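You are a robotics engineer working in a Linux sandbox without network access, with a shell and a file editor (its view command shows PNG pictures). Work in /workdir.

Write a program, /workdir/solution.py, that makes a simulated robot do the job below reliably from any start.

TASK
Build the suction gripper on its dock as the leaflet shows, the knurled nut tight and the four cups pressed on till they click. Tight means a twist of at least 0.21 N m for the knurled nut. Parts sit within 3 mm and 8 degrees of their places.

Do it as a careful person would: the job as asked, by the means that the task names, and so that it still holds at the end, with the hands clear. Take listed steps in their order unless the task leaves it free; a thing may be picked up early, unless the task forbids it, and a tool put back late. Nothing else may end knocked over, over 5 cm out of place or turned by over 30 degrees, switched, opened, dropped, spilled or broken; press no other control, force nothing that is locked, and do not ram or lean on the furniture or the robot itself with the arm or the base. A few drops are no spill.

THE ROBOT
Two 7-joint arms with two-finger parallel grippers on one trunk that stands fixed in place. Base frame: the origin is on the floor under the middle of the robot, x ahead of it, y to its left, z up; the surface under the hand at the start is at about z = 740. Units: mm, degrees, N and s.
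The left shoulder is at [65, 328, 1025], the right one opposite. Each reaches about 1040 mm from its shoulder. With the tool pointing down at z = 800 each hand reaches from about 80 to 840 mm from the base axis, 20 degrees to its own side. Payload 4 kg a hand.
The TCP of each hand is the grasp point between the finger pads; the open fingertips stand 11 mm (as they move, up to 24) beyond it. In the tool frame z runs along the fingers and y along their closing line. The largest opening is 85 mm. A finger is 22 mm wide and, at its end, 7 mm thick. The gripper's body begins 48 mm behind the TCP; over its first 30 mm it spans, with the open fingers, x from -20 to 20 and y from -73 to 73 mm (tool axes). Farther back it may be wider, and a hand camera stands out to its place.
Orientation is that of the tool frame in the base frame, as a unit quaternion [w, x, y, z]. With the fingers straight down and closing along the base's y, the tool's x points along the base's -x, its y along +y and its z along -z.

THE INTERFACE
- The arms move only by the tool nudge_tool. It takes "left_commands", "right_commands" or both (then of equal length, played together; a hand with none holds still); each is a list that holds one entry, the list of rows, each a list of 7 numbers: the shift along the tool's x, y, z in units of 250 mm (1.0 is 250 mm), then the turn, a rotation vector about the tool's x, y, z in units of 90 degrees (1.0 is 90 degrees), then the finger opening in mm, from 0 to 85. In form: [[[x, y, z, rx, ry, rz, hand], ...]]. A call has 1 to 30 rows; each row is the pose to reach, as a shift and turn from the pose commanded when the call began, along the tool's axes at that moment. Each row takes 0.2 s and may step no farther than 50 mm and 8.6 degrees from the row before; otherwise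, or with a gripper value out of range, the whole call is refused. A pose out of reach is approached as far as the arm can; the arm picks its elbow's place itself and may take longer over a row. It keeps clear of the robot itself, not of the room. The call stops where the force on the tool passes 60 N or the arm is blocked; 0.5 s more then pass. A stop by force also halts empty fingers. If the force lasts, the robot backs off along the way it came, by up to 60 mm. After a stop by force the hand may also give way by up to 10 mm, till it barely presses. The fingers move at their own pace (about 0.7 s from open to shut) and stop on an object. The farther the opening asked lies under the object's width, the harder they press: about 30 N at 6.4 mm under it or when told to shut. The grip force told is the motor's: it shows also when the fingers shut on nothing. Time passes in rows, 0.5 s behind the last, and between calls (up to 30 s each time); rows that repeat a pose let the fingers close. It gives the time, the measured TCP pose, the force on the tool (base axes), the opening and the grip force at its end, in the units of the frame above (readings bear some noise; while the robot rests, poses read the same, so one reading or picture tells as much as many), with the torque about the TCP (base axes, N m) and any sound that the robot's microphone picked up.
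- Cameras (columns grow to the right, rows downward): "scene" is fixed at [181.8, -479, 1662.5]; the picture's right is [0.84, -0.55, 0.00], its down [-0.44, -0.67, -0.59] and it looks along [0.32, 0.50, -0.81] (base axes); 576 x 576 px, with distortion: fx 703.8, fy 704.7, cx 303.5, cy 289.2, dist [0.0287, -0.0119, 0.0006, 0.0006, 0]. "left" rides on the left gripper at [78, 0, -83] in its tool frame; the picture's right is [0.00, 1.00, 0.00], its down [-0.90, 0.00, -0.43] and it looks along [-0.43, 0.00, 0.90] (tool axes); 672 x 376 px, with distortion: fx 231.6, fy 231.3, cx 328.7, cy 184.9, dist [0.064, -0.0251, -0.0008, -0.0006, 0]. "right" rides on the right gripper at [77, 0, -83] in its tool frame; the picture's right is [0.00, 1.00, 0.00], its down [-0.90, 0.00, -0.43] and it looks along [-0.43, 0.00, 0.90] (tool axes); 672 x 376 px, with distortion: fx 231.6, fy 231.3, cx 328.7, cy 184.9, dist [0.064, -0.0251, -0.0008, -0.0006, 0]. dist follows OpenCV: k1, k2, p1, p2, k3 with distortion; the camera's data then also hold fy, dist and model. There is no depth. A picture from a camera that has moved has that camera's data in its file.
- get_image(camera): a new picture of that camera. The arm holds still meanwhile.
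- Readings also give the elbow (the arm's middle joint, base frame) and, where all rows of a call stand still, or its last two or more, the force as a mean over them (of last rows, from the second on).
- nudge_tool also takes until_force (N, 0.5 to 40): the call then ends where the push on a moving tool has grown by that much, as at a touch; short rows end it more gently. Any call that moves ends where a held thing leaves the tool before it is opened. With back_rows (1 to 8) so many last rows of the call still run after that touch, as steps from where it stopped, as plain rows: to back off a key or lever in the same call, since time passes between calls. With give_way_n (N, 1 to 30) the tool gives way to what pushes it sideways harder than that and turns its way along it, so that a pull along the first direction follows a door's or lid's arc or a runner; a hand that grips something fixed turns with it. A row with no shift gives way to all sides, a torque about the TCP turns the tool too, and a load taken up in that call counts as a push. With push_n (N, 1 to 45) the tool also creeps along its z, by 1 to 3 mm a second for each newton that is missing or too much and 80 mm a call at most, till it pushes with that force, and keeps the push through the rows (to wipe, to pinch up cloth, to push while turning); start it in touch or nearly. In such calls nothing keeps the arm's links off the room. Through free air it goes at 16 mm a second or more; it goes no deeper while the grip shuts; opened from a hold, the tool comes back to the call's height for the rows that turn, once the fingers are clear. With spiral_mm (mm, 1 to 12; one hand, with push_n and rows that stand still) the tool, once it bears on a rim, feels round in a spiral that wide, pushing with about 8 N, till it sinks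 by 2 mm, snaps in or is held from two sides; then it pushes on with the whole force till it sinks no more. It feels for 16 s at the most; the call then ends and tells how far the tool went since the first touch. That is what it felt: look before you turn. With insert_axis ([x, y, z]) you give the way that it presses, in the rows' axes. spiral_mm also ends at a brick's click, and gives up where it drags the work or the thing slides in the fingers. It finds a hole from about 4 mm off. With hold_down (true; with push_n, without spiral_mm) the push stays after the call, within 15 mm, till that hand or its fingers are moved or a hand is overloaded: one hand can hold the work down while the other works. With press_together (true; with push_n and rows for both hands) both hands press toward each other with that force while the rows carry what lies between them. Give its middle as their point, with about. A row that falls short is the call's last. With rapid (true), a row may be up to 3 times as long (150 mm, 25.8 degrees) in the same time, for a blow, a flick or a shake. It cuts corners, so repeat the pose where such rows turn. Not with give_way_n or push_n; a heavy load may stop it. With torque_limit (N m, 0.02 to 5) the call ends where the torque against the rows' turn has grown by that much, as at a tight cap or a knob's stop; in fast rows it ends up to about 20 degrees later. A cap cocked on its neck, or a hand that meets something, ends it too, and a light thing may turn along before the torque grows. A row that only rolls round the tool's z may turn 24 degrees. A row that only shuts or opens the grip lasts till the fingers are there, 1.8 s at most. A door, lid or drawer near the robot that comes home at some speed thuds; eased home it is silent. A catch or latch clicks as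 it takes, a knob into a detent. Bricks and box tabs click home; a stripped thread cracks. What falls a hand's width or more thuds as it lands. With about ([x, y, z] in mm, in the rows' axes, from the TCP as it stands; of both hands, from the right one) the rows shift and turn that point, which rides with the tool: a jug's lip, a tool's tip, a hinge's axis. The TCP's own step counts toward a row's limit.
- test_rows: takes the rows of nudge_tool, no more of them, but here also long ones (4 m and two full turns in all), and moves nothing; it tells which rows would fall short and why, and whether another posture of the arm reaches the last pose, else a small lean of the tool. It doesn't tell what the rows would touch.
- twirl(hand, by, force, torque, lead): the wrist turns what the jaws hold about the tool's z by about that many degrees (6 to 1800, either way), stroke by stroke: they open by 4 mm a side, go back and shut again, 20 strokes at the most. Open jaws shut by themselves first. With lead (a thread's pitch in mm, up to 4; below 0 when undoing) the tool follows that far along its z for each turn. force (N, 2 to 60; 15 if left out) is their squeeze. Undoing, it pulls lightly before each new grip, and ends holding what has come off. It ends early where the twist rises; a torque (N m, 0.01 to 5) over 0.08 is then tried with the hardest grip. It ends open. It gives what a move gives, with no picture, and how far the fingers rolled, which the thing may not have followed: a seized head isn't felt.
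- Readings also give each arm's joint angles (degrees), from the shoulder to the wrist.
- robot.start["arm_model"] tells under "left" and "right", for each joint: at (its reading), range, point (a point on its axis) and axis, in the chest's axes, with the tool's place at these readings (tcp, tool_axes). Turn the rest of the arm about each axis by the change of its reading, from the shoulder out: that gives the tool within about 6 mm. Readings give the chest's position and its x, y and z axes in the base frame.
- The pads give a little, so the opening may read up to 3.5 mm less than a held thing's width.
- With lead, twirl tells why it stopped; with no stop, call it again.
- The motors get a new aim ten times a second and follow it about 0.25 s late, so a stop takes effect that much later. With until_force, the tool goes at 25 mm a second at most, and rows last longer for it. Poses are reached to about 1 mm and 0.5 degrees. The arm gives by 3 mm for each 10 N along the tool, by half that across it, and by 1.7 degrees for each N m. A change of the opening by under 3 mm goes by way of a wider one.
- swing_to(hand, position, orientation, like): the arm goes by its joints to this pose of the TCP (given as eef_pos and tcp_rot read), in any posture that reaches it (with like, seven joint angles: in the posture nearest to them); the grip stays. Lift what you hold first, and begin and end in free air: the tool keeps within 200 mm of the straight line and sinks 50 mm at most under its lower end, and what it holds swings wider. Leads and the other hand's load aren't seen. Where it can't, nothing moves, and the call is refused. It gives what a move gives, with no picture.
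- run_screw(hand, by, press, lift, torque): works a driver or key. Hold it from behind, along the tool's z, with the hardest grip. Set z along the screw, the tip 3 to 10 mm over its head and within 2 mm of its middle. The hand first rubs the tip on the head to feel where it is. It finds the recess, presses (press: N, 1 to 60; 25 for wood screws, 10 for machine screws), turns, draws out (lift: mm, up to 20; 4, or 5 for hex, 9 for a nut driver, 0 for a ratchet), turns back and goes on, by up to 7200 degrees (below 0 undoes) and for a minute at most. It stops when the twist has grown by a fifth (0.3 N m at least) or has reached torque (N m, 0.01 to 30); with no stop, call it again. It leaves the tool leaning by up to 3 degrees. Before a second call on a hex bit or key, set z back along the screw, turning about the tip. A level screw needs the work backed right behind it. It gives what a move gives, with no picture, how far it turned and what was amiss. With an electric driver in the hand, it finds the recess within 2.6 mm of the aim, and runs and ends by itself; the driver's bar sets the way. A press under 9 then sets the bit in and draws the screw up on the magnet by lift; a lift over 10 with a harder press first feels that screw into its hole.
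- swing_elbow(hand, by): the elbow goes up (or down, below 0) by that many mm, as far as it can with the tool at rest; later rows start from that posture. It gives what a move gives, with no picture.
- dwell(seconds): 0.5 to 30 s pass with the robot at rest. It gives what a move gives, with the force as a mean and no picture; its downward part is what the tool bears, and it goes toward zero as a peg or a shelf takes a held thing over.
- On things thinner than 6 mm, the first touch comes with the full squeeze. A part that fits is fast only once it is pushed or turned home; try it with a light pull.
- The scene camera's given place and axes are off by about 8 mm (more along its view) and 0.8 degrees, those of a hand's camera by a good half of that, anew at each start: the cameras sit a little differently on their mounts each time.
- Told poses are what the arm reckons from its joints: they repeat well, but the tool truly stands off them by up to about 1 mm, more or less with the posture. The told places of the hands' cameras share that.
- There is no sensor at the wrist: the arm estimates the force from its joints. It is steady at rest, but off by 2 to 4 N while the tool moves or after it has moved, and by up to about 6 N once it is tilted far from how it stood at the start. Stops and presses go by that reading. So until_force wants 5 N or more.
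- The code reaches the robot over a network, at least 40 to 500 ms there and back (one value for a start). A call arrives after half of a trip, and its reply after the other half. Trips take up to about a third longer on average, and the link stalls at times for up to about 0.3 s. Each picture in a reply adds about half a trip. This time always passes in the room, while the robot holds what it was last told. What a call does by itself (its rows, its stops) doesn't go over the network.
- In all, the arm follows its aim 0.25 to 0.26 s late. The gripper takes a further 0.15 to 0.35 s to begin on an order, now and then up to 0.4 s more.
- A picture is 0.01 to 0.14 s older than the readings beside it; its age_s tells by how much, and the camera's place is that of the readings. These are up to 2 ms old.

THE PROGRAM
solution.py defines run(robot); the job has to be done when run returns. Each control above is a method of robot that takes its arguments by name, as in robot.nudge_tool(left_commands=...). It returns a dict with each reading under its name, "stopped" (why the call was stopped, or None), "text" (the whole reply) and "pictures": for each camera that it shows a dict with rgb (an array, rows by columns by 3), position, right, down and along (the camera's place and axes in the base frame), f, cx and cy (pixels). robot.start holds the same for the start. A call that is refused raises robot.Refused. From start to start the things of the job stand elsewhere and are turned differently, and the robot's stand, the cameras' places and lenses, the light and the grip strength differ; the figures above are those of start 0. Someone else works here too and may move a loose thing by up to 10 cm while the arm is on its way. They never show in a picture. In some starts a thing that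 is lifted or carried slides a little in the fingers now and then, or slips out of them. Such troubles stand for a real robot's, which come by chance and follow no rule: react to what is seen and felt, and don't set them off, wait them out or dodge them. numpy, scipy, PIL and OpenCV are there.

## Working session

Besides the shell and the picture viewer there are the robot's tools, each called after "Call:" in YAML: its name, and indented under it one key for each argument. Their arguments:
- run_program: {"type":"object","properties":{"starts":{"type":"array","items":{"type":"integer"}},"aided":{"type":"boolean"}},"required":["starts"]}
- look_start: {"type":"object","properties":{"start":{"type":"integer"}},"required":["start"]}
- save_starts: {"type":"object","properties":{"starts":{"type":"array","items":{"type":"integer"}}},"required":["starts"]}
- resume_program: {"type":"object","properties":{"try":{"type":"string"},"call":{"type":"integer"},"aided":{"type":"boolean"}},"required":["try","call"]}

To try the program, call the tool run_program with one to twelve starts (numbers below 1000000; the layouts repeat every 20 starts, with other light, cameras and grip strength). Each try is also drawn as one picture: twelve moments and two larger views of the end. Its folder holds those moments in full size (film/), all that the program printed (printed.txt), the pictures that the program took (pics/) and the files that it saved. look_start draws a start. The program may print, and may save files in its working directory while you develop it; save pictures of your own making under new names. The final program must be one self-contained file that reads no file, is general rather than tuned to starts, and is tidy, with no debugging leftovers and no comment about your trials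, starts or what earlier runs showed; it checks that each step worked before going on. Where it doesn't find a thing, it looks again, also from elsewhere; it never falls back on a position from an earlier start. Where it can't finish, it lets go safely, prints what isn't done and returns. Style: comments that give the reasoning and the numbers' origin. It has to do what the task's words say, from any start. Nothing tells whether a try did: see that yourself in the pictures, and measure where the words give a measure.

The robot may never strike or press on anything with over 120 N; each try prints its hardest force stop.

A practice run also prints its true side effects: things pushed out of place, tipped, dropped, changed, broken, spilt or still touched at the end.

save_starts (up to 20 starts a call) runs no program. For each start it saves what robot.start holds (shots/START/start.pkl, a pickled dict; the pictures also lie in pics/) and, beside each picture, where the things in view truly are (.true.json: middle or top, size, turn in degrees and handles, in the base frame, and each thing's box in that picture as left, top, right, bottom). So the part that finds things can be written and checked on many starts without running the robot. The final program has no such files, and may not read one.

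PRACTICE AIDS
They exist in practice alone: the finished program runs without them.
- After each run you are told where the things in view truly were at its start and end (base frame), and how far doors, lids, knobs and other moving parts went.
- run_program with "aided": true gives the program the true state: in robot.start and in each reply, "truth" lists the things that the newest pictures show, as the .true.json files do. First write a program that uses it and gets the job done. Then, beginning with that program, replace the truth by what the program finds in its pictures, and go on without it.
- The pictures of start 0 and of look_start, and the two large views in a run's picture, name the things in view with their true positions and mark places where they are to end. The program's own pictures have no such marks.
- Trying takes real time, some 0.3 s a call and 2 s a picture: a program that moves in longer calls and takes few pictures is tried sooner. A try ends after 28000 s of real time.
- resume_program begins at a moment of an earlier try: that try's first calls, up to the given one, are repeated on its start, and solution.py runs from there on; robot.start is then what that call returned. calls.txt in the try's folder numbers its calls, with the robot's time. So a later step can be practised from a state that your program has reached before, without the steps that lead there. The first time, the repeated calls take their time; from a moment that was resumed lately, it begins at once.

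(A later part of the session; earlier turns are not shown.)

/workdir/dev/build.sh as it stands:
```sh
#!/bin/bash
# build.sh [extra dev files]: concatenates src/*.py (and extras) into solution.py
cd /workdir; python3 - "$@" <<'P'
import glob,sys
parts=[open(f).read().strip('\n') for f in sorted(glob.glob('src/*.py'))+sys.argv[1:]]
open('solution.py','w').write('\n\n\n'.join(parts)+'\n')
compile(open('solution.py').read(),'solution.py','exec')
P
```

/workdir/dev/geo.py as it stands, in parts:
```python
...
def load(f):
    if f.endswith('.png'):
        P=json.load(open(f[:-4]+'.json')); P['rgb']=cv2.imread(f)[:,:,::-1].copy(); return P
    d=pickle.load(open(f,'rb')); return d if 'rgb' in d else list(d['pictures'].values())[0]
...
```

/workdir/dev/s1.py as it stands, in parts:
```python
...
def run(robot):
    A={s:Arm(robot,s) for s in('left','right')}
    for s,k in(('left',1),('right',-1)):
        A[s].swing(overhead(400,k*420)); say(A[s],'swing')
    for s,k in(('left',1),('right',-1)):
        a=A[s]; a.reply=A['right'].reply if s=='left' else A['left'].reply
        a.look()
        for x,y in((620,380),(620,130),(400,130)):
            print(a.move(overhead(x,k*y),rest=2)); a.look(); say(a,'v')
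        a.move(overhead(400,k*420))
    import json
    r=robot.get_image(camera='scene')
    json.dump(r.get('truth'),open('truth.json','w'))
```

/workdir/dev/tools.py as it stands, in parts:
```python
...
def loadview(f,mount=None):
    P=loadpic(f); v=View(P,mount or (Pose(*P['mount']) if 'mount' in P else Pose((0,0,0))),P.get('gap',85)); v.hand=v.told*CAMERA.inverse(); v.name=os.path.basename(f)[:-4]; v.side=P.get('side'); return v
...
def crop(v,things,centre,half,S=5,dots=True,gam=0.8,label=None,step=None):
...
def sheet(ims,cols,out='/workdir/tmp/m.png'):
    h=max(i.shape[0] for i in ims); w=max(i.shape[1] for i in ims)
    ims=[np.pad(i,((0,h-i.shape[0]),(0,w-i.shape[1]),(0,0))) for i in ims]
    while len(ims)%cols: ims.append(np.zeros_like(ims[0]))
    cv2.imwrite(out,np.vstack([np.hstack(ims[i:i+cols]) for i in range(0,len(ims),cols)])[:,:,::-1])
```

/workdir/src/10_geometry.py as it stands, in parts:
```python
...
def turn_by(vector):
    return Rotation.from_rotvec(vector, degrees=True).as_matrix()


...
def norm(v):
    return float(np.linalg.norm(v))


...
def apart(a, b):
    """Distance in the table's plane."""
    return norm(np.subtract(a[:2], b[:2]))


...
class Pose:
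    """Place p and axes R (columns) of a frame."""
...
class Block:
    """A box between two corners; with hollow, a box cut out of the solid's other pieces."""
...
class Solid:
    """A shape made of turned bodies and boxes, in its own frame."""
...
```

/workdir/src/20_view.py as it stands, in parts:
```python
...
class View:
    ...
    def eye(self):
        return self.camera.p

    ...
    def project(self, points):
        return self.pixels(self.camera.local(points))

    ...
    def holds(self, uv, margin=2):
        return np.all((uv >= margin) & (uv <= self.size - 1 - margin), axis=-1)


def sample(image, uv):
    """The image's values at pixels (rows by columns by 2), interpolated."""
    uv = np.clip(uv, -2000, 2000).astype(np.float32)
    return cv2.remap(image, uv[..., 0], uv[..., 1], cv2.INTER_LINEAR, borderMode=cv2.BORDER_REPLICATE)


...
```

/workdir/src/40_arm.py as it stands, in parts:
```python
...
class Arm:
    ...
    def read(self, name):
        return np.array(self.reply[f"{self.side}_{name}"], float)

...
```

```bash
cd /workdir && ls runs && ls runs/009_start4 && stat -c '%y %n' runs/009_start*/printed.txt && head -c 300 runs/009_start4/truth.json; cat > /tmp/c.py <<'E'
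exec(open('/workdir/dev/tools.py').read())
vs=[loadview(f) for f in sorted(glob.glob('/workdir/runs/009_start6/v*.pkl'))]
sheet([v.rgb for v in vs],2)
E
python3 /tmp/c.py
```

```text
002_start0
003_start0
004_start0
005_start0
006_start0
007_start0
008_start0
009_start0
009_start1
009_start2
009_start3
009_start4
009_start5
009_start6
009_start7
009_start8
009_start9
calls.txt
film
film.png
pics
printed.txt
solution.py
truth.json
v001.pkl
v002.pkl
v003.pkl
v004.pkl
v005.pkl
v006.pkl
v007.pkl
v008.pkl
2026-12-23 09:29:48.615928450 +0000 runs/009_start0/printed.txt
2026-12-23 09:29:02.926970759 +0000 runs/009_start1/printed.txt
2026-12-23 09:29:44.789761110 +0000 runs/009_start2/printed.txt
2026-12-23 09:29:48.747063526 +0000 runs/009_start3/printed.txt
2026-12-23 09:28:57.659431639 +0000 runs/009_start4/printed.txt
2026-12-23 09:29:02.879061974 +0000 runs/009_start5/printed.txt
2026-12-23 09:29:48.665674210 +0000 runs/009_start6/printed.txt
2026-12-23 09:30:37.122756236 +0000 runs/009_start7/printed.txt
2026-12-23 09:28:59.219634704 +0000 runs/009_start8/printed.txt
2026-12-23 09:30:31.355189638 +0000 runs/009_start9/printed.txt
[{"name": "marker sleeve", "centre": [663.0, -53.0, 763.0], "size": [50.0, 50.0, 46.0], "yaw": -26.0, "tilt": 0, "foot_top_z": [740.0, 786.0]}, {"name": "bumper ring", "centre": [545.0, 252.0, 749.0], "size": [54.0, 54.0, 19.0], "yaw": -151.0, "tilt": 0, "foot_top_z": [740.0, 759.0]}, {"name": "mani
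```

View /workdir/tmp/m.png

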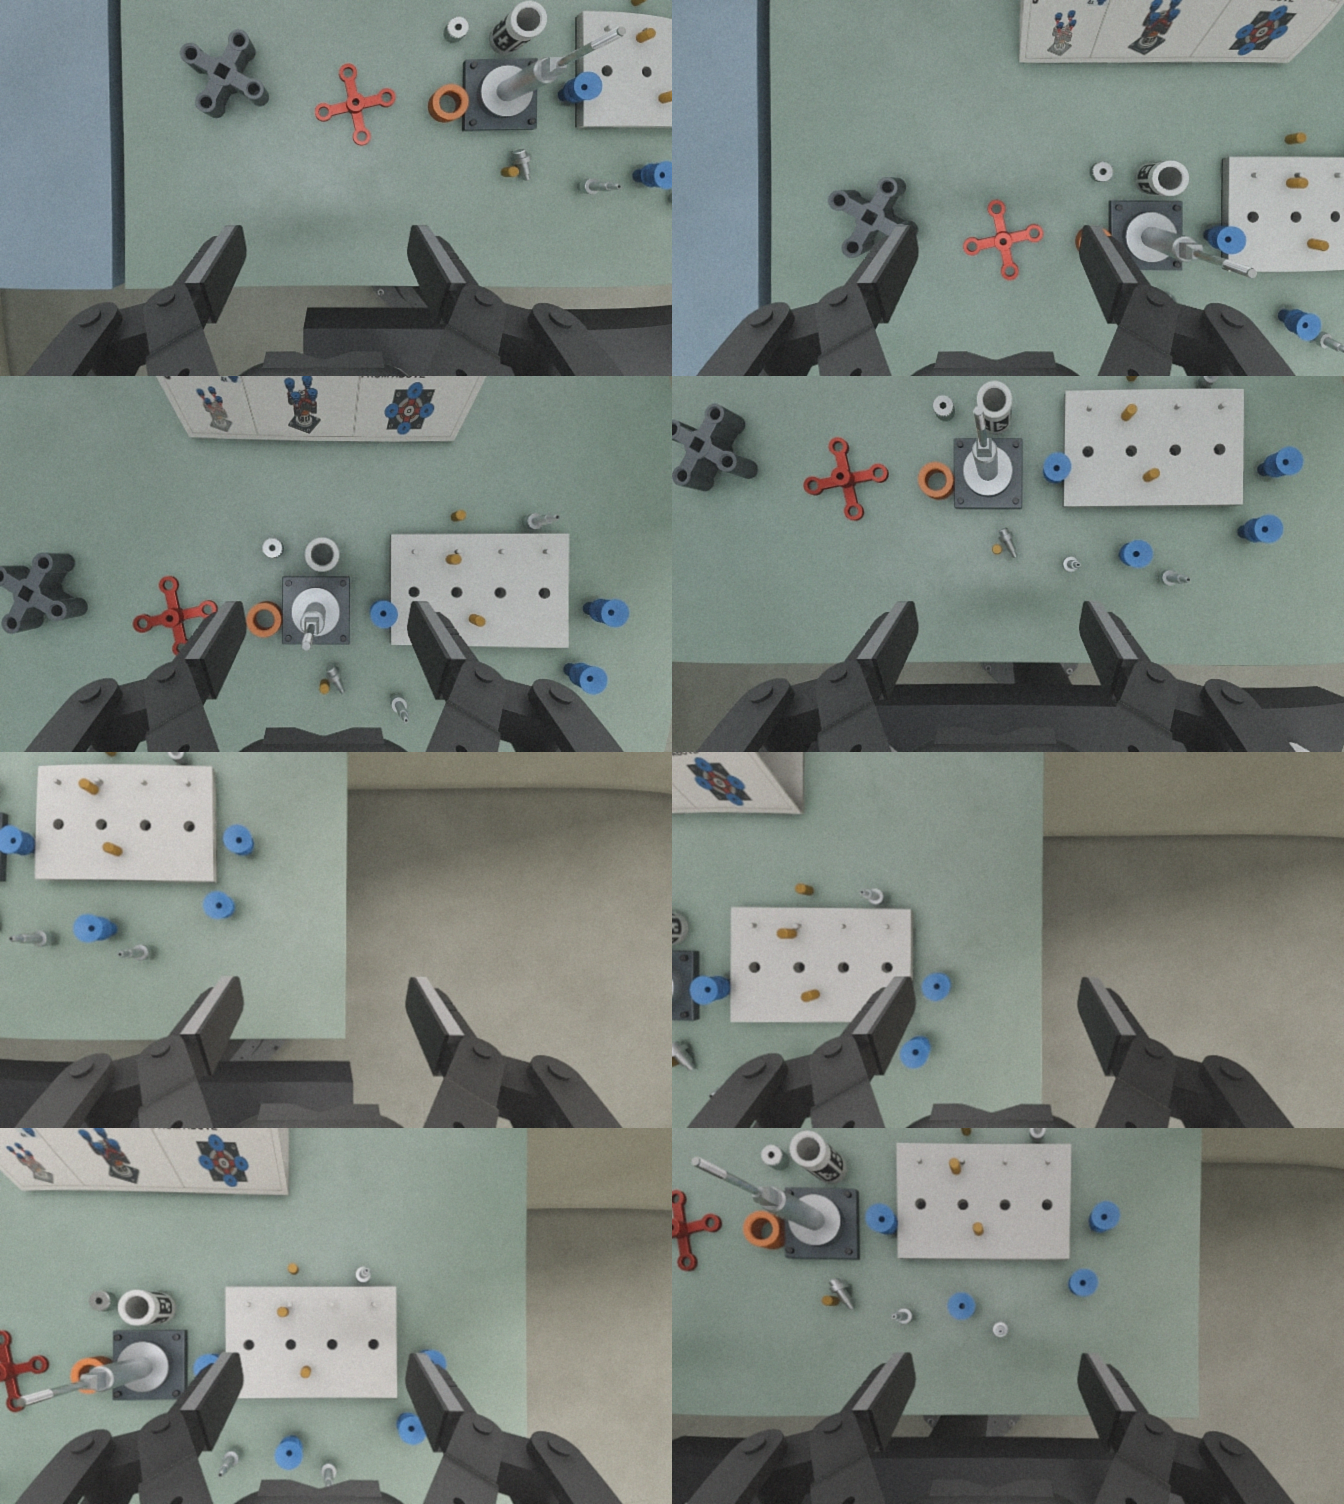

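```bash
cd /workdir && sed -i "s/; say(A\[s\],'swing')//; s/print(a.move(overhead(x,k\*y),rest=2)); a.look(); say(a,'v')/a.move(overhead(x,k*y),rest=2); a.look()/" dev/s1.py && dev/build.sh dev/dbg.py dev/s1.py && tail -18 solution.py
```

```text
    print(tag,'t=%.1f'%a.reply['t'],a.measured().p,'F',a.read('force'),'gap',a.opening,a.read('finger_force'),st and st[:60],{k:v for k,v in a.reply.items() if not k.startswith(('left_','right_','chest','left joints','stopped')) and k not in('t','text','pictures','truth')} or '')


def overhead(x,y,z=1120,yaw=0):
    R=pointing(yaw,25.4); return Pose(np.array([x,y,z])-R@CAMERA.p,R)
def run(robot):
    A={s:Arm(robot,s) for s in('left','right')}
    for s,k in(('left',1),('right',-1)):
        A[s].swing(overhead(400,k*420))
    for s,k in(('left',1),('right',-1)):
        a=A[s]; a.reply=A['right'].reply if s=='left' else A['left'].reply
        a.look()
        for x,y in((620,380),(620,130),(400,130)):
            a.move(overhead(x,k*y),rest=2); a.look()
        a.move(overhead(400,k*420))
    import json
    r=robot.get_image(camera='scene')
    json.dump(r.get('truth'),open('truth.json','w'))
```

Call:
run_program:
  starts: [10,11,12,13,14,15,16,17,18,19]
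  aided: true

```text
start 10: the program ran to its end; ended at 35 s after 19 calls; force stops 0; side effects: none; picture: runs/010_start10/film.png
truly, at the start (base frame, mm): marker sleeve middle [545.0, 207.0, 763.0], turned 21.0 degrees; bumper ring middle [829.0, 52.0, 749.0], turned 27.0 degrees; manifold middle [637.0, 521.0, 756.0], turned -79.0 degrees; stem retainer middle [712.0, 327.0, 749.0], turned -58.0 degrees; bronze filter middle [615.0, 178.0, 749.0], turned 143.0 degrees; cup stem middle [457.0, -31.0, 765.0], turned -54.0 degrees; bronze filter middle [616.0, -179.0, 763.0], turned 26.0 degrees; cup stem middle [498.0, -335.0, 765.0], turned -70.0 degrees; bronze filter middle [758.0, -130.0, 763.0], turned 81.0 degrees; cup stem middle [602.0, -368.0, 765.0], turned -53.0 degrees; bronze filter middle [783.0, -254.0, 749.0], turned -76.0 degrees; cup stem middle [432.0, -192.0, 765.0], turned -96.0 degrees; knurled nut middle [710.0, 116.0, 747.0], turned -89.0 degrees; suction cup middle [547.0, 3.0, 758.0], turned 44.0 degrees; suction cup middle [665.0, -116.0, 772.0], turned 28.0 degrees; suction cup middle [823.0, -215.0, 758.0], turned -149.0 degrees
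truly, at the end (base frame, mm): marker sleeve middle [545.0, 207.0, 763.0], turned 21.0 degrees; bumper ring middle [829.0, 52.0, 749.0], turned 27.0 degrees; manifold middle [637.0, 521.0, 756.0], turned -79.0 degrees; stem retainer middle [712.0, 327.0, 749.0], turned -58.0 degrees; bronze filter middle [615.0, 178.0, 749.0], turned 143.0 degrees; cup stem middle [457.0, -31.0, 765.0], turned -54.0 degrees; bronze filter middle [616.0, -179.0, 763.0], turned 26.0 degrees; cup stem middle [498.0, -335.0, 765.0], turned -70.0 degrees; bronze filter middle [758.0, -130.0, 763.0], turned 81.0 degrees; cup stem middle [602.0, -368.0, 765.0], turned -53.0 degrees; bronze filter middle [783.0, -254.0, 749.0], turned -76.0 degrees; cup stem middle [432.0, -192.0, 765.0], turned -96.0 degrees; knurled nut middle [710.0, 116.0, 747.0], turned -89.0 degrees; suction cup middle [547.0, 3.0, 758.0], turned 44.0 degrees; suction cup middle [665.0, -116.0, 772.0], turned 28.0 degrees; suction cup middle [823.0, -215.0, 758.0], turned -149.0 degrees

start 11: the program ran to its end; ended at 35 s after 19 calls; force stops 0; side effects: none; picture: runs/010_start11/film.png
truly, at the start (base frame, mm): marker sleeve middle [579.0, 4.0, 763.0], turned 133.0 degrees; bumper ring middle [406.0, 29.0, 749.0], turned -84.0 degrees; manifold middle [439.0, 295.0, 756.0], turned -55.0 degrees; stem retainer middle [624.0, 187.0, 749.0], turned -45.0 degrees; bronze filter middle [501.0, -273.0, 763.0], turned -135.0 degrees; cup stem middle [648.0, -27.0, 765.0], turned -154.0 degrees; bronze filter middle [634.0, -235.0, 749.0], turned -114.0 degrees; cup stem middle [555.0, -133.0, 765.0], turned 95.0 degrees; bronze filter middle [409.0, -297.0, 749.0], turned 123.0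 degrees; cup stem middle [508.0, -124.0, 765.0], turned -132.0 degrees; bronze filter middle [374.0, -386.0, 749.0], turned -166.0 degrees; cup stem middle [350.0, -455.0, 765.0], turned 59.0 degrees; knurled nut middle [324.0, 94.0, 747.0], turned -108.0 degrees; suction cup middle [662.0, -323.0, 758.0], turned -75.0 degrees; suction cup middle [659.0, -427.0, 758.0], turned 129.0 degrees; suction cup middle [555.0, -509.0, 758.0], turned -28.0 degrees
truly, at the end (base frame, mm): marker sleeve middle [579.0, 4.0, 763.0], turned 133.0 degrees; bumper ring middle [406.0, 29.0, 749.0], turned -84.0 degrees; manifold middle [439.0, 295.0, 756.0], turned -55.0 degrees; stem retainer middle [624.0, 187.0, 749.0], turned -45.0 degrees; bronze filter middle [501.0, -273.0, 763.0], turned -135.0 degrees; cup stem middle [648.0, -27.0, 765.0], turned -154.0 degrees; bronze filter middle [634.0, -235.0, 749.0], turned -114.0 degrees; cup stem middle [555.0, -133.0, 765.0], turned 95.0 degrees; bronze filter middle [409.0, -297.0, 749.0], turned 123.0 degrees; cup stem middle [508.0, -124.0, 765.0], turned -132.0 degrees; bronze filter middle [374.0, -386.0, 749.0], turned -166.0 degrees; cup stem middle [350.0, -455.0, 765.0], turned 59.0 degrees; knurled nut middle [324.0, 94.0, 747.0], turned -108.0 degrees; suction cup middle [662.0, -323.0, 758.0], turned -75.0 degrees; suction cup middle [659.0, -427.0, 758.0], turned 129.0 degrees; suction cup middle [555.0, -509.0, 758.0], turned -28.0 degrees

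start 12: the program ran to its end; ended at 34 s after 19 calls; force stops 0; side effects: none; picture: runs/010_start12/film.png
truly, at the start (base frame, mm): marker sleeve middle [622.0, 234.0, 763.0], turned -107.0 degrees; bumper ring middle [484.0, 342.0, 749.0], turned -116.0 degrees; manifold middle [617.0, 594.0, 756.0], turned 149.0 degrees; stem retainer middle [683.0, 370.0, 749.0], turned -40.0 degrees; bronze filter middle [763.0, -228.0, 749.0], turned -37.0 degrees; cup stem middle [554.0, 298.0, 765.0], turned -36.0 degrees; bronze filter middle [665.0, 179.0, 749.0], turned -174.0 degrees; cup stem middle [628.0, 82.0, 765.0], turned 32.0 degrees; bronze filter middle [560.0, 110.0, 759.0], turned 27.0 degrees; cup stem middle [459.0, 70.0, 765.0], turned 125.0 degrees; bronze filter middle [750.0, -45.0, 749.0], turned -162.0 degrees; cup stem middle [768.0, 77.0, 765.0], turned -53.0 degrees; knurled nut middle [394.0, 287.0, 747.0], turned 106.0 degrees; suction cup middle [726.0, -291.0, 758.0], turned -26.0 degrees; suction cup middle [740.0, 185.0, 758.0], turned -2.0 degrees; suction cup middle [572.0, -210.0, 772.0], turned -79.0 degrees
truly, at the end (base frame, mm): marker sleeve middle [622.0, 234.0, 763.0], turned -107.0 degrees; bumper ring middle [484.0, 342.0, 749.0], turned -116.0 degrees; manifold middle [617.0, 594.0, 756.0], turned 149.0 degrees; stem retainer middle [683.0, 370.0, 749.0], turned -40.0 degrees; bronze filter middle [763.0, -228.0, 749.0], turned -37.0 degrees; cup stem middle [554.0, 298.0, 765.0], turned -36.0 degrees; bronze filter middle [665.0, 179.0, 749.0], turned -174.0 degrees; cup stem middle [628.0, 82.0, 765.0], turned 32.0 degrees; bronze filter middle [560.0, 110.0, 759.0], turned 27.0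 degrees; cup stem middle [459.0, 70.0, 765.0], turned 125.0 degrees; bronze filter middle [750.0, -45.0, 749.0], turned -162.0 degrees; cup stem middle [768.0, 77.0, 765.0], turned -53.0 degrees; knurled nut middle [394.0, 287.0, 747.0], turned 106.0 degrees; suction cup middle [726.0, -291.0, 758.0], turned -26.0 degrees; suction cup middle [740.0, 185.0, 758.0], turned -2.0 degrees; suction cup middle [572.0, -210.0, 772.0], turned -79.0 degrees

start 13: the program ran to its end; ended at 35 s after 19 calls; force stops 0; side effects: none; picture: runs/010_start13/film.png
truly, at the start (base frame, mm): marker sleeve middle [681.0, -42.0, 763.0], turned -107.0 degrees; bumper ring middle [446.0, 102.0, 749.0], turned -35.0 degrees; manifold middle [719.0, 363.0, 756.0], turned -170.0 degrees; stem retainer middle [637.0, 103.0, 749.0], turned -143.0 degrees; bronze filter middle [733.0, -405.0, 748.0], turned 91.0 degrees; cup stem middle [606.0, -496.0, 765.0], turned -96.0 degrees; bronze filter middle [501.0, -72.0, 749.0], turned 33.0 degrees; cup stem middle [476.0, 11.0, 765.0], turned 13.0 degrees; bronze filter middle [479.0, -432.0, 749.0], turned 2.0 degrees; cup stem middle [487.0, -239.0, 765.0], turned 30.0 degrees; bronze filter middle [634.0, -461.0, 748.0], turned -180.0 degrees; cup stem middle [464.0, -386.0, 765.0], turned 72.0 degrees; knurled nut middle [404.0, -11.0, 747.0], turned 24.0 degrees; suction cup middle [641.0, -210.0, 772.0], turned -113.0 degrees; suction cup middle [556.0, -139.0, 758.0], turned 58.0 degrees; suction cup middle [749.0, -249.0, 758.0], turned 169.0 degrees
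truly, at the end (base frame, mm): marker sleeve middle [681.0, -42.0, 763.0], turned -107.0 degrees; bumper ring middle [446.0, 102.0, 749.0], turned -35.0 degrees; manifold middle [719.0, 363.0, 756.0], turned -170.0 degrees; stem retainer middle [637.0, 103.0, 749.0], turned -143.0 degrees; bronze filter middle [733.0, -405.0, 748.0], turned 91.0 degrees; cup stem middle [606.0, -496.0, 765.0], turned -96.0 degrees; bronze filter middle [501.0, -72.0, 749.0], turned 33.0 degrees; cup stem middle [476.0, 11.0, 765.0], turned 13.0 degrees; bronze filter middle [479.0, -432.0, 749.0], turned 2.0 degrees; cup stem middle [487.0, -239.0, 765.0], turned 30.0 degrees; bronze filter middle [634.0, -461.0, 748.0], turned -180.0 degrees; cup stem middle [464.0, -386.0, 765.0], turned 72.0 degrees; knurled nut middle [404.0, -11.0, 747.0], turned 24.0 degrees; suction cup middle [641.0, -210.0, 772.0], turned -113.0 degrees; suction cup middle [556.0, -139.0, 758.0], turned 58.0 degrees; suction cup middle [749.0, -249.0, 758.0], turned 169.0 degrees

start 14: the program ran to its end; ended at 36 s after 19 calls; force stops 0; side effects: none; picture: runs/010_start14/film.png
truly, at the start (base frame, mm): marker sleeve middle [415.0, 162.0, 763.0], turned 2.0 degrees; bumper ring middle [265.0, 180.0, 749.0], turned 59.0 degrees; manifold middle [543.0, 430.0, 756.0], turned -14.0 degrees; stem retainer middle [655.0, 251.0, 749.0], turned -62.0 degrees; bronze filter middle [451.0, -391.0, 749.0], turned 123.0 degrees; cup stem middle [619.0, 21.0, 765.0], turned 112.0 degrees; bronze filter middle [501.0, -300.0, 763.0], turned 84.0 degrees; cup stem middle [363.0, -184.0, 765.0], turned 45.0 degrees; bronze filter middle [540.0, -3.0, 759.0], turned -81.0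 degrees; cup stem middle [666.0, -328.0, 765.0], turned -31.0 degrees; bronze filter middle [520.0, -333.0, 763.0], turned 17.0 degrees; cup stem middle [385.0, -338.0, 765.0], turned -170.0 degrees; knurled nut middle [399.0, -56.0, 747.0], turned 5.0 degrees; suction cup middle [603.0, 172.0, 758.0], turned -178.0 degrees; suction cup middle [612.0, 110.0, 758.0], turned -32.0 degrees; suction cup middle [670.0, -268.0, 758.0], turned -44.0 degrees
truly, at the end (base frame, mm): marker sleeve middle [415.0, 162.0, 763.0], turned 2.0 degrees; bumper ring middle [265.0, 180.0, 749.0], turned 59.0 degrees; manifold middle [543.0, 430.0, 756.0], turned -14.0 degrees; stem retainer middle [655.0, 251.0, 749.0], turned -62.0 degrees; bronze filter middle [451.0, -391.0, 749.0], turned 123.0 degrees; cup stem middle [619.0, 21.0, 765.0], turned 112.0 degrees; bronze filter middle [501.0, -300.0, 763.0], turned 84.0 degrees; cup stem middle [363.0, -184.0, 765.0], turned 45.0 degrees; bronze filter middle [540.0, -3.0, 759.0], turned -81.0 degrees; cup stem middle [666.0, -328.0, 765.0], turned -31.0 degrees; bronze filter middle [520.0, -333.0, 763.0], turned 17.0 degrees; cup stem middle [385.0, -338.0, 765.0], turned -170.0 degrees; knurled nut middle [399.0, -56.0, 747.0], turned 5.0 degrees; suction cup middle [603.0, 172.0, 758.0], turned -178.0 degrees; suction cup middle [612.0, 110.0, 758.0], turned -32.0 degrees; suction cup middle [670.0, -268.0, 758.0], turned -44.0 degrees

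start 15: the program ran to its end; ended at 43 s after 19 calls; force stops 0; side effects: none; picture: runs/010_start15/film.png
truly, at the start (base frame, mm): marker sleeve middle [803.0, 53.0, 763.0], turned 94.0 degrees; bumper ring middle [592.0, 285.0, 749.0], turned 148.0 degrees; manifold middle [505.0, 489.0, 756.0], turned 37.0 degrees; stem retainer middle [745.0, 381.0, 749.0], turned 132.0 degrees; bronze filter middle [618.0, -253.0, 749.0], turned -151.0 degrees; cup stem middle [571.0, -286.0, 765.0], turned 167.0 degrees; bronze filter middle [526.0, 197.0, 749.0], turned -17.0 degrees; cup stem middle [482.0, 88.0, 765.0], turned -177.0 degrees; bronze filter middle [571.0, -99.0, 749.0], turned -90.0 degrees; cup stem middle [720.0, 125.0, 765.0], turned -74.0 degrees; bronze filter middle [797.0, -41.0, 749.0], turned -174.0 degrees; cup stem middle [699.0, -298.0, 765.0], turned -178.0 degrees; knurled nut middle [788.0, 153.0, 747.0], turned 151.0 degrees; suction cup middle [779.0, 197.0, 758.0], turned -28.0 degrees; suction cup middle [531.0, -198.0, 758.0], turned -175.0 degrees; suction cup middle [511.0, 28.0, 758.0], turned 147.0 degrees
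truly, at the end (base frame, mm): marker sleeve middle [803.0, 53.0, 763.0], turned 94.0 degrees; bumper ring middle [592.0, 285.0, 749.0], turned 148.0 degrees; manifold middle [505.0, 489.0, 756.0], turned 37.0 degrees; stem retainer middle [745.0, 381.0, 749.0], turned 132.0 degrees; bronze filter middle [618.0, -253.0, 749.0], turned -151.0 degrees; cup stem middle [571.0, -286.0, 765.0], turned 167.0 degrees; bronze filter middle [526.0, 197.0, 749.0], turned -17.0 degrees; cup stem middle [482.0, 88.0, 765.0], turned -177.0 degrees; bronze filter middle [571.0, -99.0, 749.0], turned -90.0 degrees; cup stem middle [720.0, 125.0, 765.0], turned -74.0 degrees; bronze filter middle [797.0, -41.0, 749.0], turned -174.0 degrees; cup stem middle [699.0, -298.0, 765.0], turned -178.0 degrees; knurled nut middle [788.0, 153.0, 747.0], turned 151.0 degrees; suction cup middle [779.0, 197.0, 758.0], turned -28.0 degrees; suction cup middle [531.0, -198.0, 758.0], turned -175.0 degrees; suction cup middle [511.0, 28.0, 758.0], turned 147.0 degrees

start 16: the program ran to its end; ended at 41 s after 19 calls; force stops 0; side effects: none; picture: runs/010_start16/film.png
truly, at the start (base frame, mm): marker sleeve middle [668.0, 44.0, 763.0], turned 166.0 degrees; bumper ring middle [370.0, 364.0, 749.0], turned -155.0 degrees; manifold middle [630.0, 459.0, 756.0], turned 58.0 degrees; stem retainer middle [539.0, 269.0, 749.0], turned 176.0 degrees; bronze filter middle [640.0, -36.0, 749.0], turned -83.0 degrees; cup stem middle [378.0, 61.0, 765.0], turned -39.0 degrees; bronze filter middle [455.0, 26.0, 749.0], turned -180.0 degrees; cup stem middle [343.0, -157.0, 765.0], turned 163.0 degrees; bronze filter middle [415.0, 156.0, 749.0], turned 176.0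 degrees; cup stem middle [315.0, -306.0, 765.0], turned -10.0 degrees; bronze filter middle [396.0, -234.0, 748.0], turned -31.0 degrees; cup stem middle [555.0, 50.0, 765.0], turned 17.0 degrees; knurled nut middle [287.0, -2.0, 747.0], turned 55.0 degrees; suction cup middle [234.0, 4.0, 758.0], turned -61.0 degrees; suction cup middle [646.0, -298.0, 758.0], turned 151.0 degrees; suction cup middle [506.0, -90.0, 772.0], turned -170.0 degrees
truly, at the end (base frame, mm): marker sleeve middle [668.0, 44.0, 763.0], turned 166.0 degrees; bumper ring middle [370.0, 364.0, 749.0], turned -155.0 degrees; manifold middle [630.0, 459.0, 756.0], turned 58.0 degrees; stem retainer middle [539.0, 269.0, 749.0], turned 176.0 degrees; bronze filter middle [640.0, -36.0, 749.0], turned -83.0 degrees; cup stem middle [378.0, 61.0, 765.0], turned -39.0 degrees; bronze filter middle [455.0, 26.0, 749.0], turned -180.0 degrees; cup stem middle [343.0, -157.0, 765.0], turned 163.0 degrees; bronze filter middle [415.0, 156.0, 749.0], turned 176.0 degrees; cup stem middle [315.0, -306.0, 765.0], turned -10.0 degrees; bronze filter middle [396.0, -234.0, 748.0], turned -31.0 degrees; cup stem middle [555.0, 50.0, 765.0], turned 17.0 degrees; knurled nut middle [287.0, -2.0, 747.0], turned 55.0 degrees; suction cup middle [234.0, 4.0, 758.0], turned -61.0 degrees; suction cup middle [646.0, -298.0, 758.0], turned 151.0 degrees; suction cup middle [506.0, -90.0, 772.0], turned -170.0 degrees

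start 17: the program ran to its end; ended at 44 s after 19 calls; force stops 0; side effects: none; picture: runs/010_start17/film.png
truly, at the start (base frame, mm): marker sleeve middle [345.0, 13.0, 763.0], turned -18.0 degrees; bumper ring middle [453.0, 184.0, 749.0], turned -83.0 degrees; manifold middle [445.0, 408.0, 756.0], turned 147.0 degrees; stem retainer middle [589.0, 126.0, 749.0], turned 161.0 degrees; bronze filter middle [570.0, -17.0, 749.0], turned -42.0 degrees; cup stem middle [445.0, -90.0, 765.0], turned 43.0 degrees; bronze filter middle [384.0, -255.0, 749.0], turned -146.0 degrees; cup stem middle [375.0, -94.0, 765.0], turned 67.0 degrees; bronze filter middle [543.0, -267.0, 763.0], turned -59.0 degrees; cup stem middle [553.0, -80.0, 765.0], turned 123.0 degrees; bronze filter middle [626.0, -71.0, 749.0], turned -162.0 degrees; cup stem middle [251.0, -208.0, 765.0], turned 52.0 degrees; knurled nut middle [661.0, -171.0, 747.0], turned -74.0 degrees; suction cup middle [660.0, -388.0, 758.0], turned -30.0 degrees; suction cup middle [592.0, -318.0, 772.0], turned -17.0 degrees; suction cup middle [566.0, -432.0, 758.0], turned 122.0 degrees
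truly, at the end (base frame, mm): marker sleeve middle [345.0, 13.0, 763.0], turned -18.0 degrees; bumper ring middle [453.0, 184.0, 749.0], turned -83.0 degrees; manifold middle [445.0, 408.0, 756.0], turned 147.0 degrees; stem retainer middle [589.0, 126.0, 749.0], turned 161.0 degrees; bronze filter middle [570.0, -17.0, 749.0], turned -42.0 degrees; cup stem middle [445.0, -90.0, 765.0], turned 43.0 degrees; bronze filter middle [384.0, -255.0, 749.0], turned -146.0 degrees; cup stem middle [375.0, -94.0, 765.0], turned 67.0 degrees; bronze filter middle [543.0, -267.0, 763.0], turned -59.0 degrees; cup stem middle [553.0, -80.0, 765.0], turned 123.0 degrees; bronze filter middle [626.0, -71.0, 749.0], turned -162.0 degrees; cup stem middle [251.0, -208.0, 765.0], turned 52.0 degrees; knurled nut middle [661.0, -171.0, 747.0], turned -74.0 degrees; suction cup middle [660.0, -388.0, 758.0], turned -30.0 degrees; suction cup middle [592.0, -318.0, 772.0], turned -17.0 degrees; suction cup middle [566.0, -432.0, 758.0], turned 122.0 degrees

start 18: the program ran to its end; ended at 39 s after 19 calls; force stops 0; side effects: none; picture: runs/010_start18/film.png
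truly, at the start (base frame, mm): marker sleeve middle [383.0, 139.0, 763.0], turned -143.0 degrees; bumper ring middle [626.0, 25.0, 749.0], turned 174.0 degrees; manifold middle [444.0, 422.0, 756.0], turned 120.0 degrees; stem retainer middle [654.0, 255.0, 749.0], turned 38.0 degrees; bronze filter middle [542.0, -140.0, 763.0], turned 137.0 degrees; cup stem middle [700.0, -17.0, 765.0], turned -130.0 degrees; bronze filter middle [612.0, -286.0, 763.0], turned -87.0 degrees; cup stem middle [417.0, -120.0, 765.0], turned 171.0 degrees; bronze filter middle [541.0, -369.0, 749.0], turned 62.0 degrees; cup stem middle [711.0, -162.0, 765.0], turned 127.0 degrees; bronze filter middle [590.0, -176.0, 763.0], turned -83.0 degrees; cup stem middle [510.0, -30.0, 765.0], turned 82.0 degrees; knurled nut middle [614.0, 113.0, 747.0], turned 18.0 degrees; suction cup middle [514.0, 174.0, 758.0], turned 66.0 degrees; suction cup middle [650.0, -391.0, 758.0], turned -45.0 degrees; suction cup middle [425.0, 2.0, 758.0], turned -20.0 degrees
truly, at the end (base frame, mm): marker sleeve middle [383.0, 139.0, 763.0], turned -143.0 degrees; bumper ring middle [626.0, 25.0, 749.0], turned 174.0 degrees; manifold middle [444.0, 422.0, 756.0], turned 120.0 degrees; stem retainer middle [654.0, 255.0, 749.0], turned 38.0 degrees; bronze filter middle [542.0, -140.0, 763.0], turned 137.0 degrees; cup stem middle [700.0, -17.0, 765.0], turned -130.0 degrees; bronze filter middle [612.0, -286.0, 763.0], turned -87.0 degrees; cup stem middle [417.0, -120.0, 765.0], turned 171.0 degrees; bronze filter middle [541.0, -369.0, 749.0], turned 62.0 degrees; cup stem middle [711.0, -162.0, 765.0], turned 127.0 degrees; bronze filter middle [590.0, -176.0, 763.0], turned -83.0 degrees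; cup stem middle [510.0, -30.0, 765.0], turned 82.0 degrees; knurled nut middle [614.0, 113.0, 747.0], turned 18.0 degrees; suction cup middle [514.0, 174.0, 758.0], turned 66.0 degrees; suction cup middle [650.0, -391.0, 758.0], turned -45.0 degrees; suction cup middle [425.0, 2.0, 758.0], turned -20.0 degrees

start 19: the program ran to its end; ended at 35 s after 19 calls; force stops 0; side effects: none; picture: runs/010_start19/film.png
truly, at the start (base frame, mm): marker sleeve middle [638.0, 129.0, 763.0], turned 131.0 degrees; bumper ring middle [401.0, 246.0, 749.0], turned -99.0 degrees; manifold middle [355.0, 469.0, 756.0], turned 115.0 degrees; stem retainer middle [555.0, 280.0, 749.0], turned 88.0 degrees; bronze filter middle [394.0, 12.0, 749.0], turned -149.0 degrees; cup stem middle [663.0, -76.0, 765.0], turned 163.0 degrees; bronze filter middle [611.0, 9.0, 749.0], turned -83.0 degrees; cup stem middle [297.0, -276.0, 765.0], turned -78.0 degrees; bronze filter middle [455.0, 13.0, 759.0], turned 142.0 degrees; cup stem middle [411.0, -38.0, 765.0], turned 127.0 degrees; bronze filter middle [520.0, -393.0, 749.0], turned 85.0 degrees; cup stem middle [743.0, -319.0, 765.0], turned 158.0 degrees; knurled nut middle [398.0, 106.0, 747.0], turned -134.0 degrees; suction cup middle [516.0, -54.0, 757.0], turned 89.0 degrees; suction cup middle [653.0, -155.0, 758.0], turned -35.0 degrees; suction cup middle [371.0, -196.0, 758.0], turned 90.0 degrees
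truly, at the end (base frame, mm): marker sleeve middle [638.0, 129.0, 763.0], turned 131.0 degrees; bumper ring middle [401.0, 246.0, 749.0], turned -99.0 degrees; manifold middle [355.0, 469.0, 756.0], turned 115.0 degrees; stem retainer middle [555.0, 280.0, 749.0], turned 88.0 degrees; bronze filter middle [394.0, 12.0, 749.0], turned -149.0 degrees; cup stem middle [663.0, -76.0, 765.0], turned 163.0 degrees; bronze filter middle [611.0, 9.0, 749.0], turned -83.0 degrees; cup stem middle [297.0, -276.0, 765.0], turned -78.0 degrees; bronze filter middle [455.0, 13.0, 759.0], turned 142.0 degrees; cup stem middle [411.0, -38.0, 765.0], turned 127.0 degrees; bronze filter middle [520.0, -393.0, 749.0], turned 85.0 degrees; cup stem middle [743.0, -319.0, 765.0], turned 158.0 degrees; knurled nut middle [398.0, 106.0, 747.0], turned -134.0 degrees; suction cup middle [516.0, -54.0, 757.0], turned 89.0 degrees; suction cup middle [653.0, -155.0, 758.0], turned -35.0 degrees; suction cup middle [371.0, -196.0, 758.0], turned 90.0 degrees
```

```bash
cd /workdir && cat >> dev/tools.py <<'E'
def survey_views(s):
    return [loadview(f) for f in sorted(glob.glob('/workdir/runs/0%s_start%d/v*.pkl'%('09' if s<10 else '10',s)))]
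def truth(s):
    return json.load(open('/workdir/runs/0%s_start%d/truth.json'%('09' if s<10 else '10',s)))
AB={'marker sleeve':'sleeve','bumper ring':'ring','manifold':'manifold','stem retainer':'retainer','bronze filter':'filter','cup stem':'stem','knurled nut':'nut','suction cup':'cup'}
E
cat > /tmp/c.py <<'E'
exec(open('/workdir/dev/tools.py').read())
xs=np.arange(1000,150,-3.); ys=np.arange(800,-700,-3.)
G=np.stack([*np.meshgrid(xs,ys,indexing='ij'),np.full((len(xs),len(ys)),748.)],-1)
ims=[]
for s in range(20):
    best=np.full(G.shape[:2],1e9); im=np.zeros(G.shape,np.uint8)
    for v in survey_views(s):
        uv=v.project(G); d=np.linalg.norm(G[...,:2]-v.eye[:2],axis=-1)
        d[~v.holds(uv)|(sample(v.hidden.astype(np.uint8)*255,uv)>0)]=1e9
        m=d<best; best[m]=d[m]; im[m]=sample(v.rgb,uv)[m]
    cv2.putText(im,str(s),(3,20),0,0.7,(255,255,0),2); ims.append(im)
sheet(ims[:12],3); sheet(ims[12:],3,'/workdir/tmp/m2.png')
E
python3 /tmp/c.py
```

```text
(no output)
```

View /workdir/tmp/m.png

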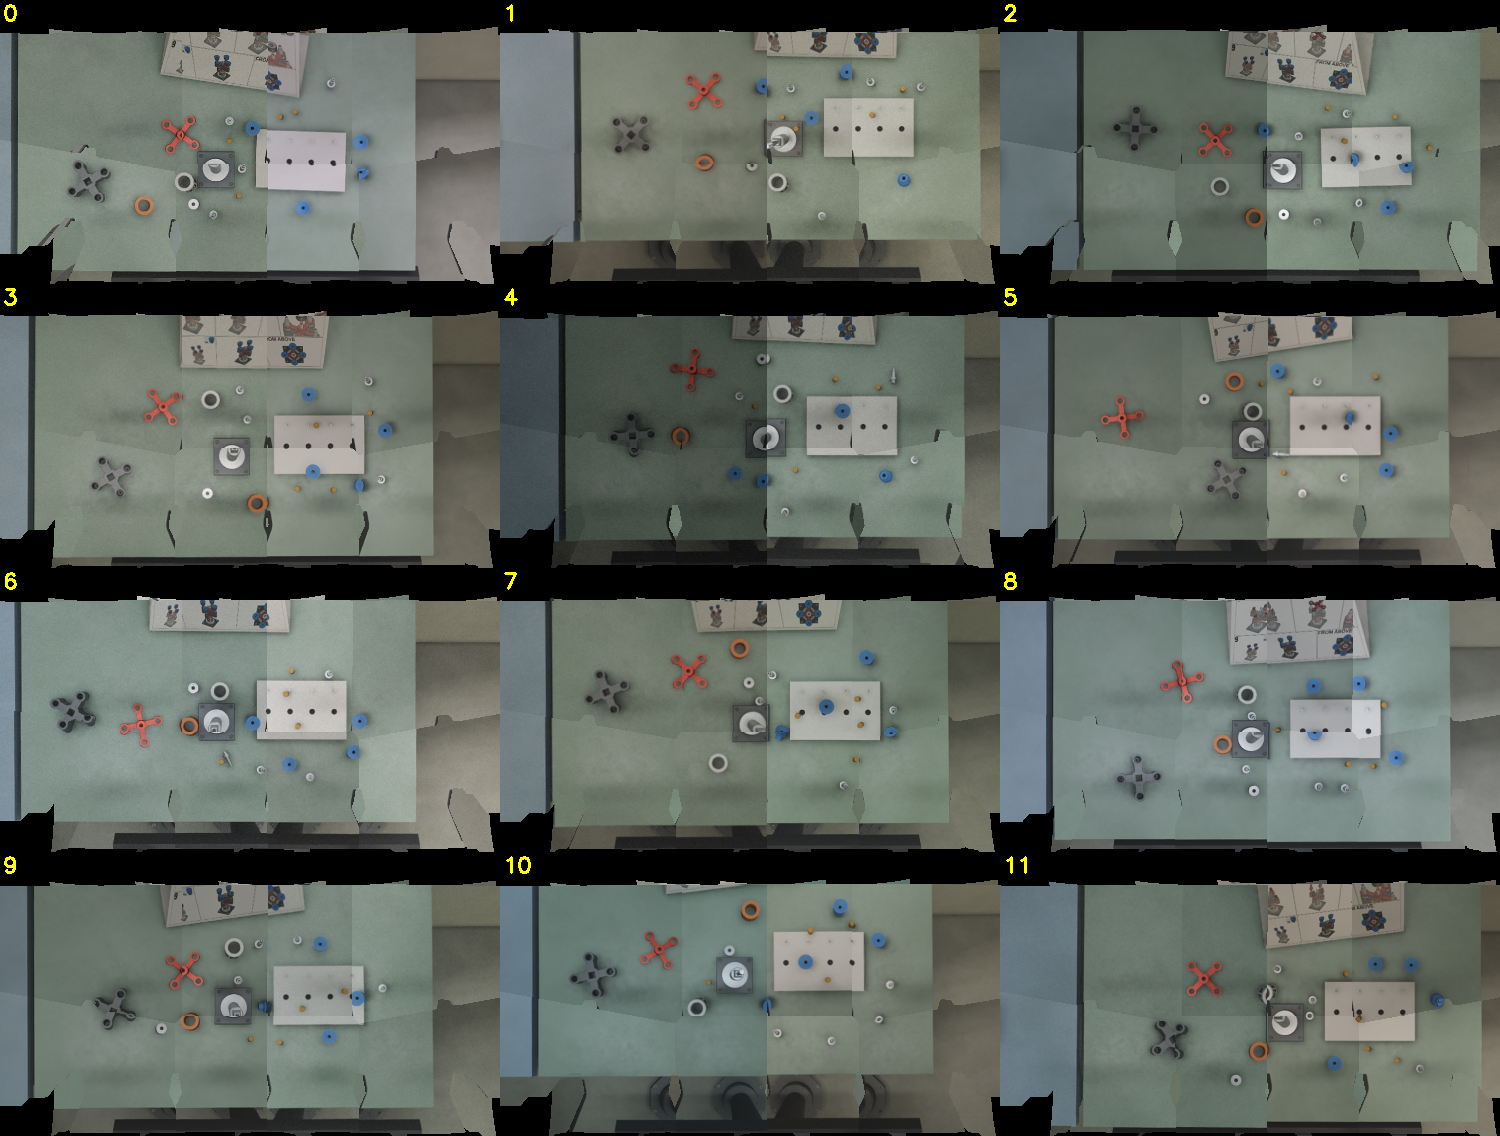

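View /workdir/tmp/m2.png

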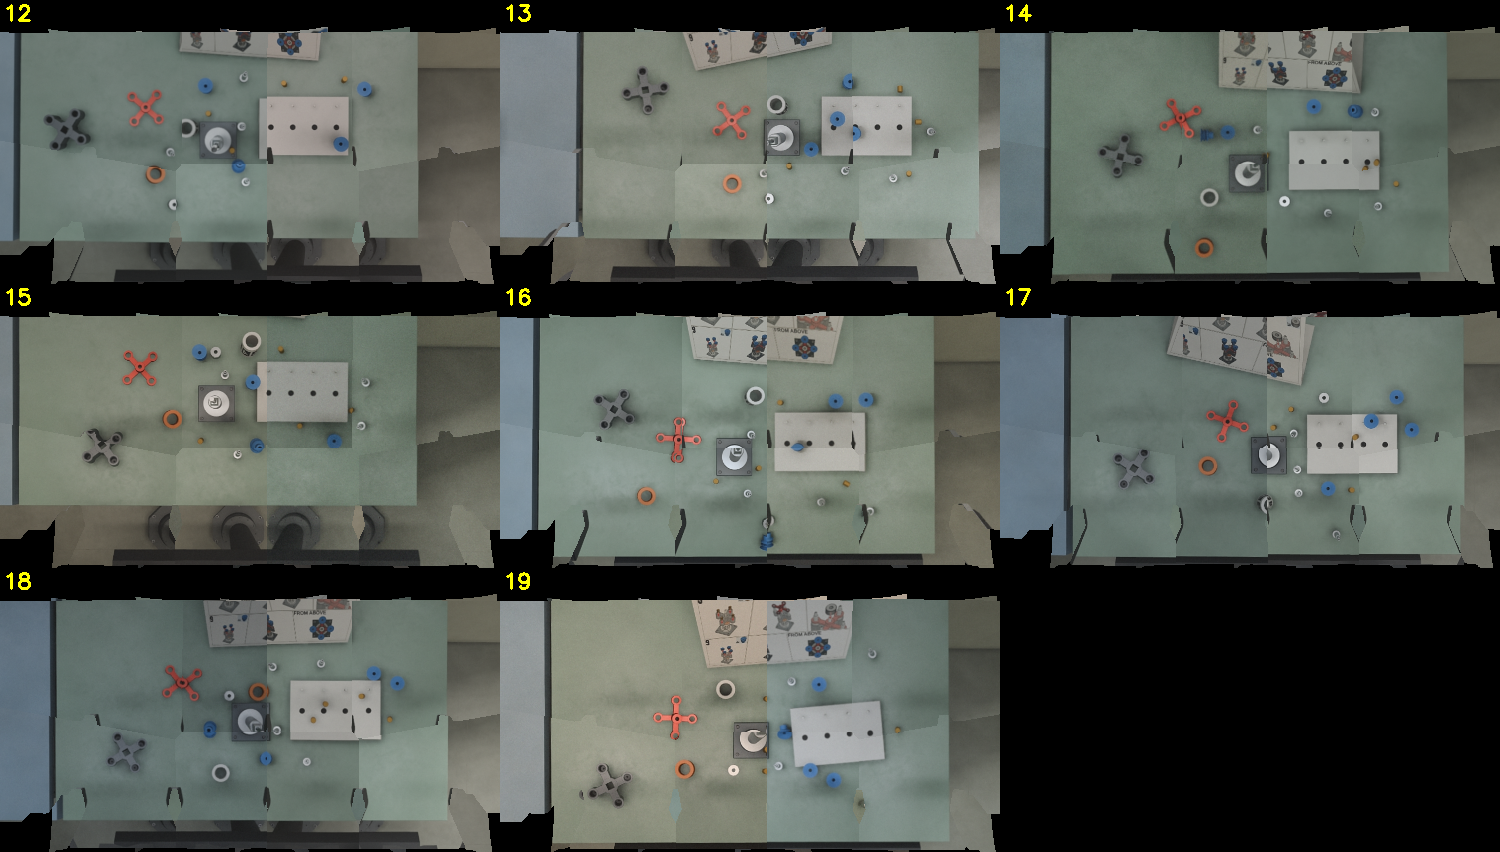

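```bash
cd /workdir && cat > /tmp/c.py <<'E'
exec(open('/workdir/dev/tools.py').read())
ims=[]
for s in (0,4,12,5,6,17):
    vs=survey_views(s); row=[]
    for t in truth(s):
        if t['name'] in('cup stem','knurled nut'):
            c=np.array(t['centre']); c2=[v for v in vs if v.holds(v.project(c),25) and not v.hidden[tuple(v.project(c).astype(int)[::-1])]]
            c2.sort(key=lambda v:apart(v.eye,c))
            for v in c2[:2]: row.append(crop(v,[],c,24,3,gam=1,label='%d %s'%(s,v.name)))
    ims+=(row+[np.zeros_like(row[0])]*10)[:10]
sheet(ims,10)
E
python3 /tmp/c.py
```

```text
(no output)
```

View /workdir/tmp/m.png

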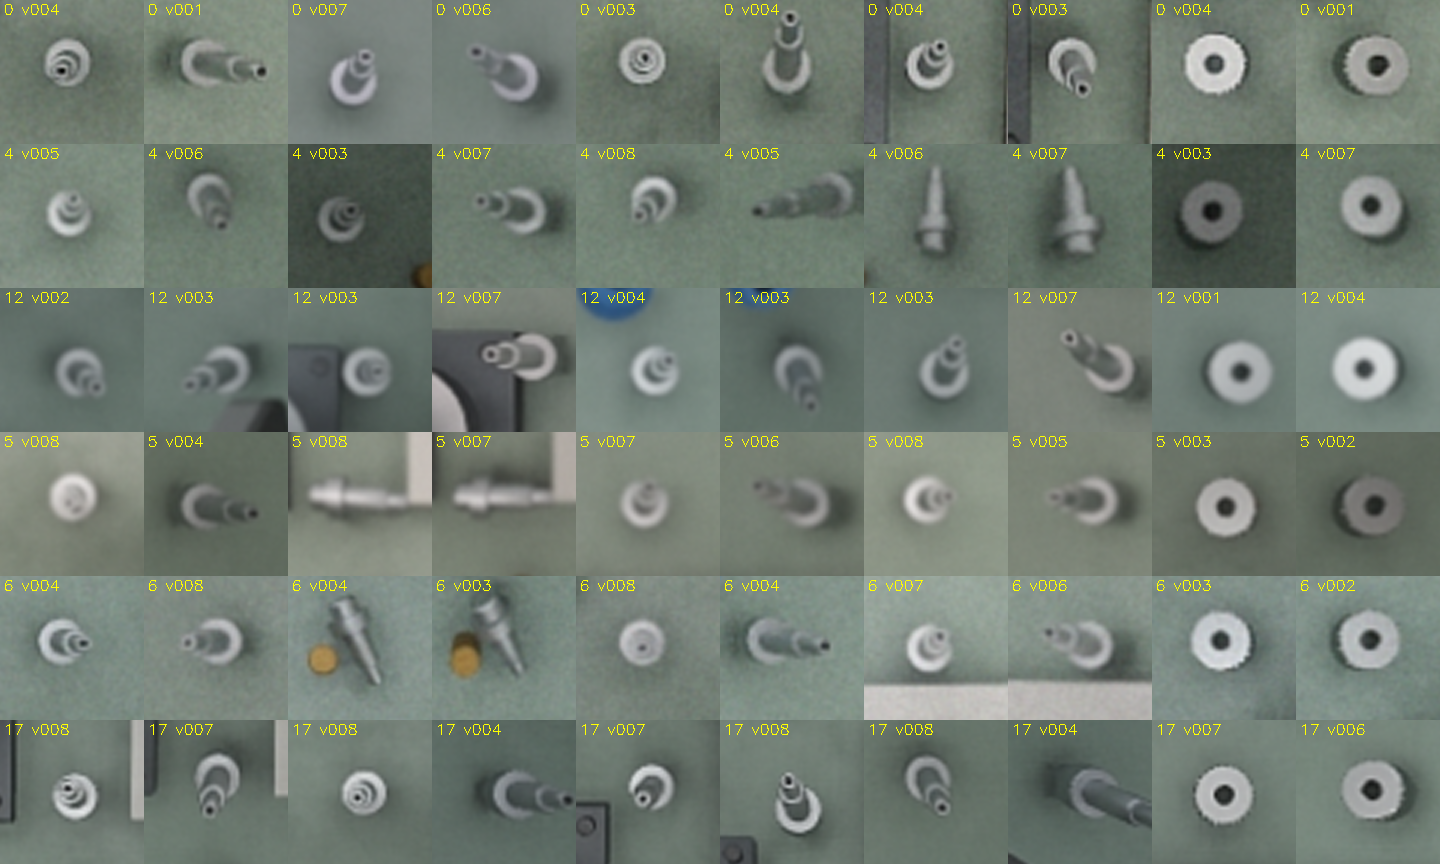

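```bash
cd /workdir && cat > /tmp/c.py <<'E'
exec(open('/workdir/dev/tools.py').read())
vs=survey_views(0)[:4]
M=Pose((4.55,6.12,4.45),turn_by((0.09,-0.24,-0.25)))
im=np.median([v.rgb for v in vs],0).astype(np.uint8); v=vs[0]; v.rgb=im; v.camera=v.told*M
pads=Solid(Block((-11,42.5,-26.5),(11,50,11)),Block((-11,-50,-26.5),(11,-42.5,11)))
ims=[]
for y in(-46,46):
    for d in (False,True): ims.append(crop(v,[(pads,v.hand)],v.hand((0,y,-8)),58,6,dots=d,gam=0.6,step=1.5))
sheet(ims,2)
E
python3 /tmp/c.py
```

```text
(no output)
```

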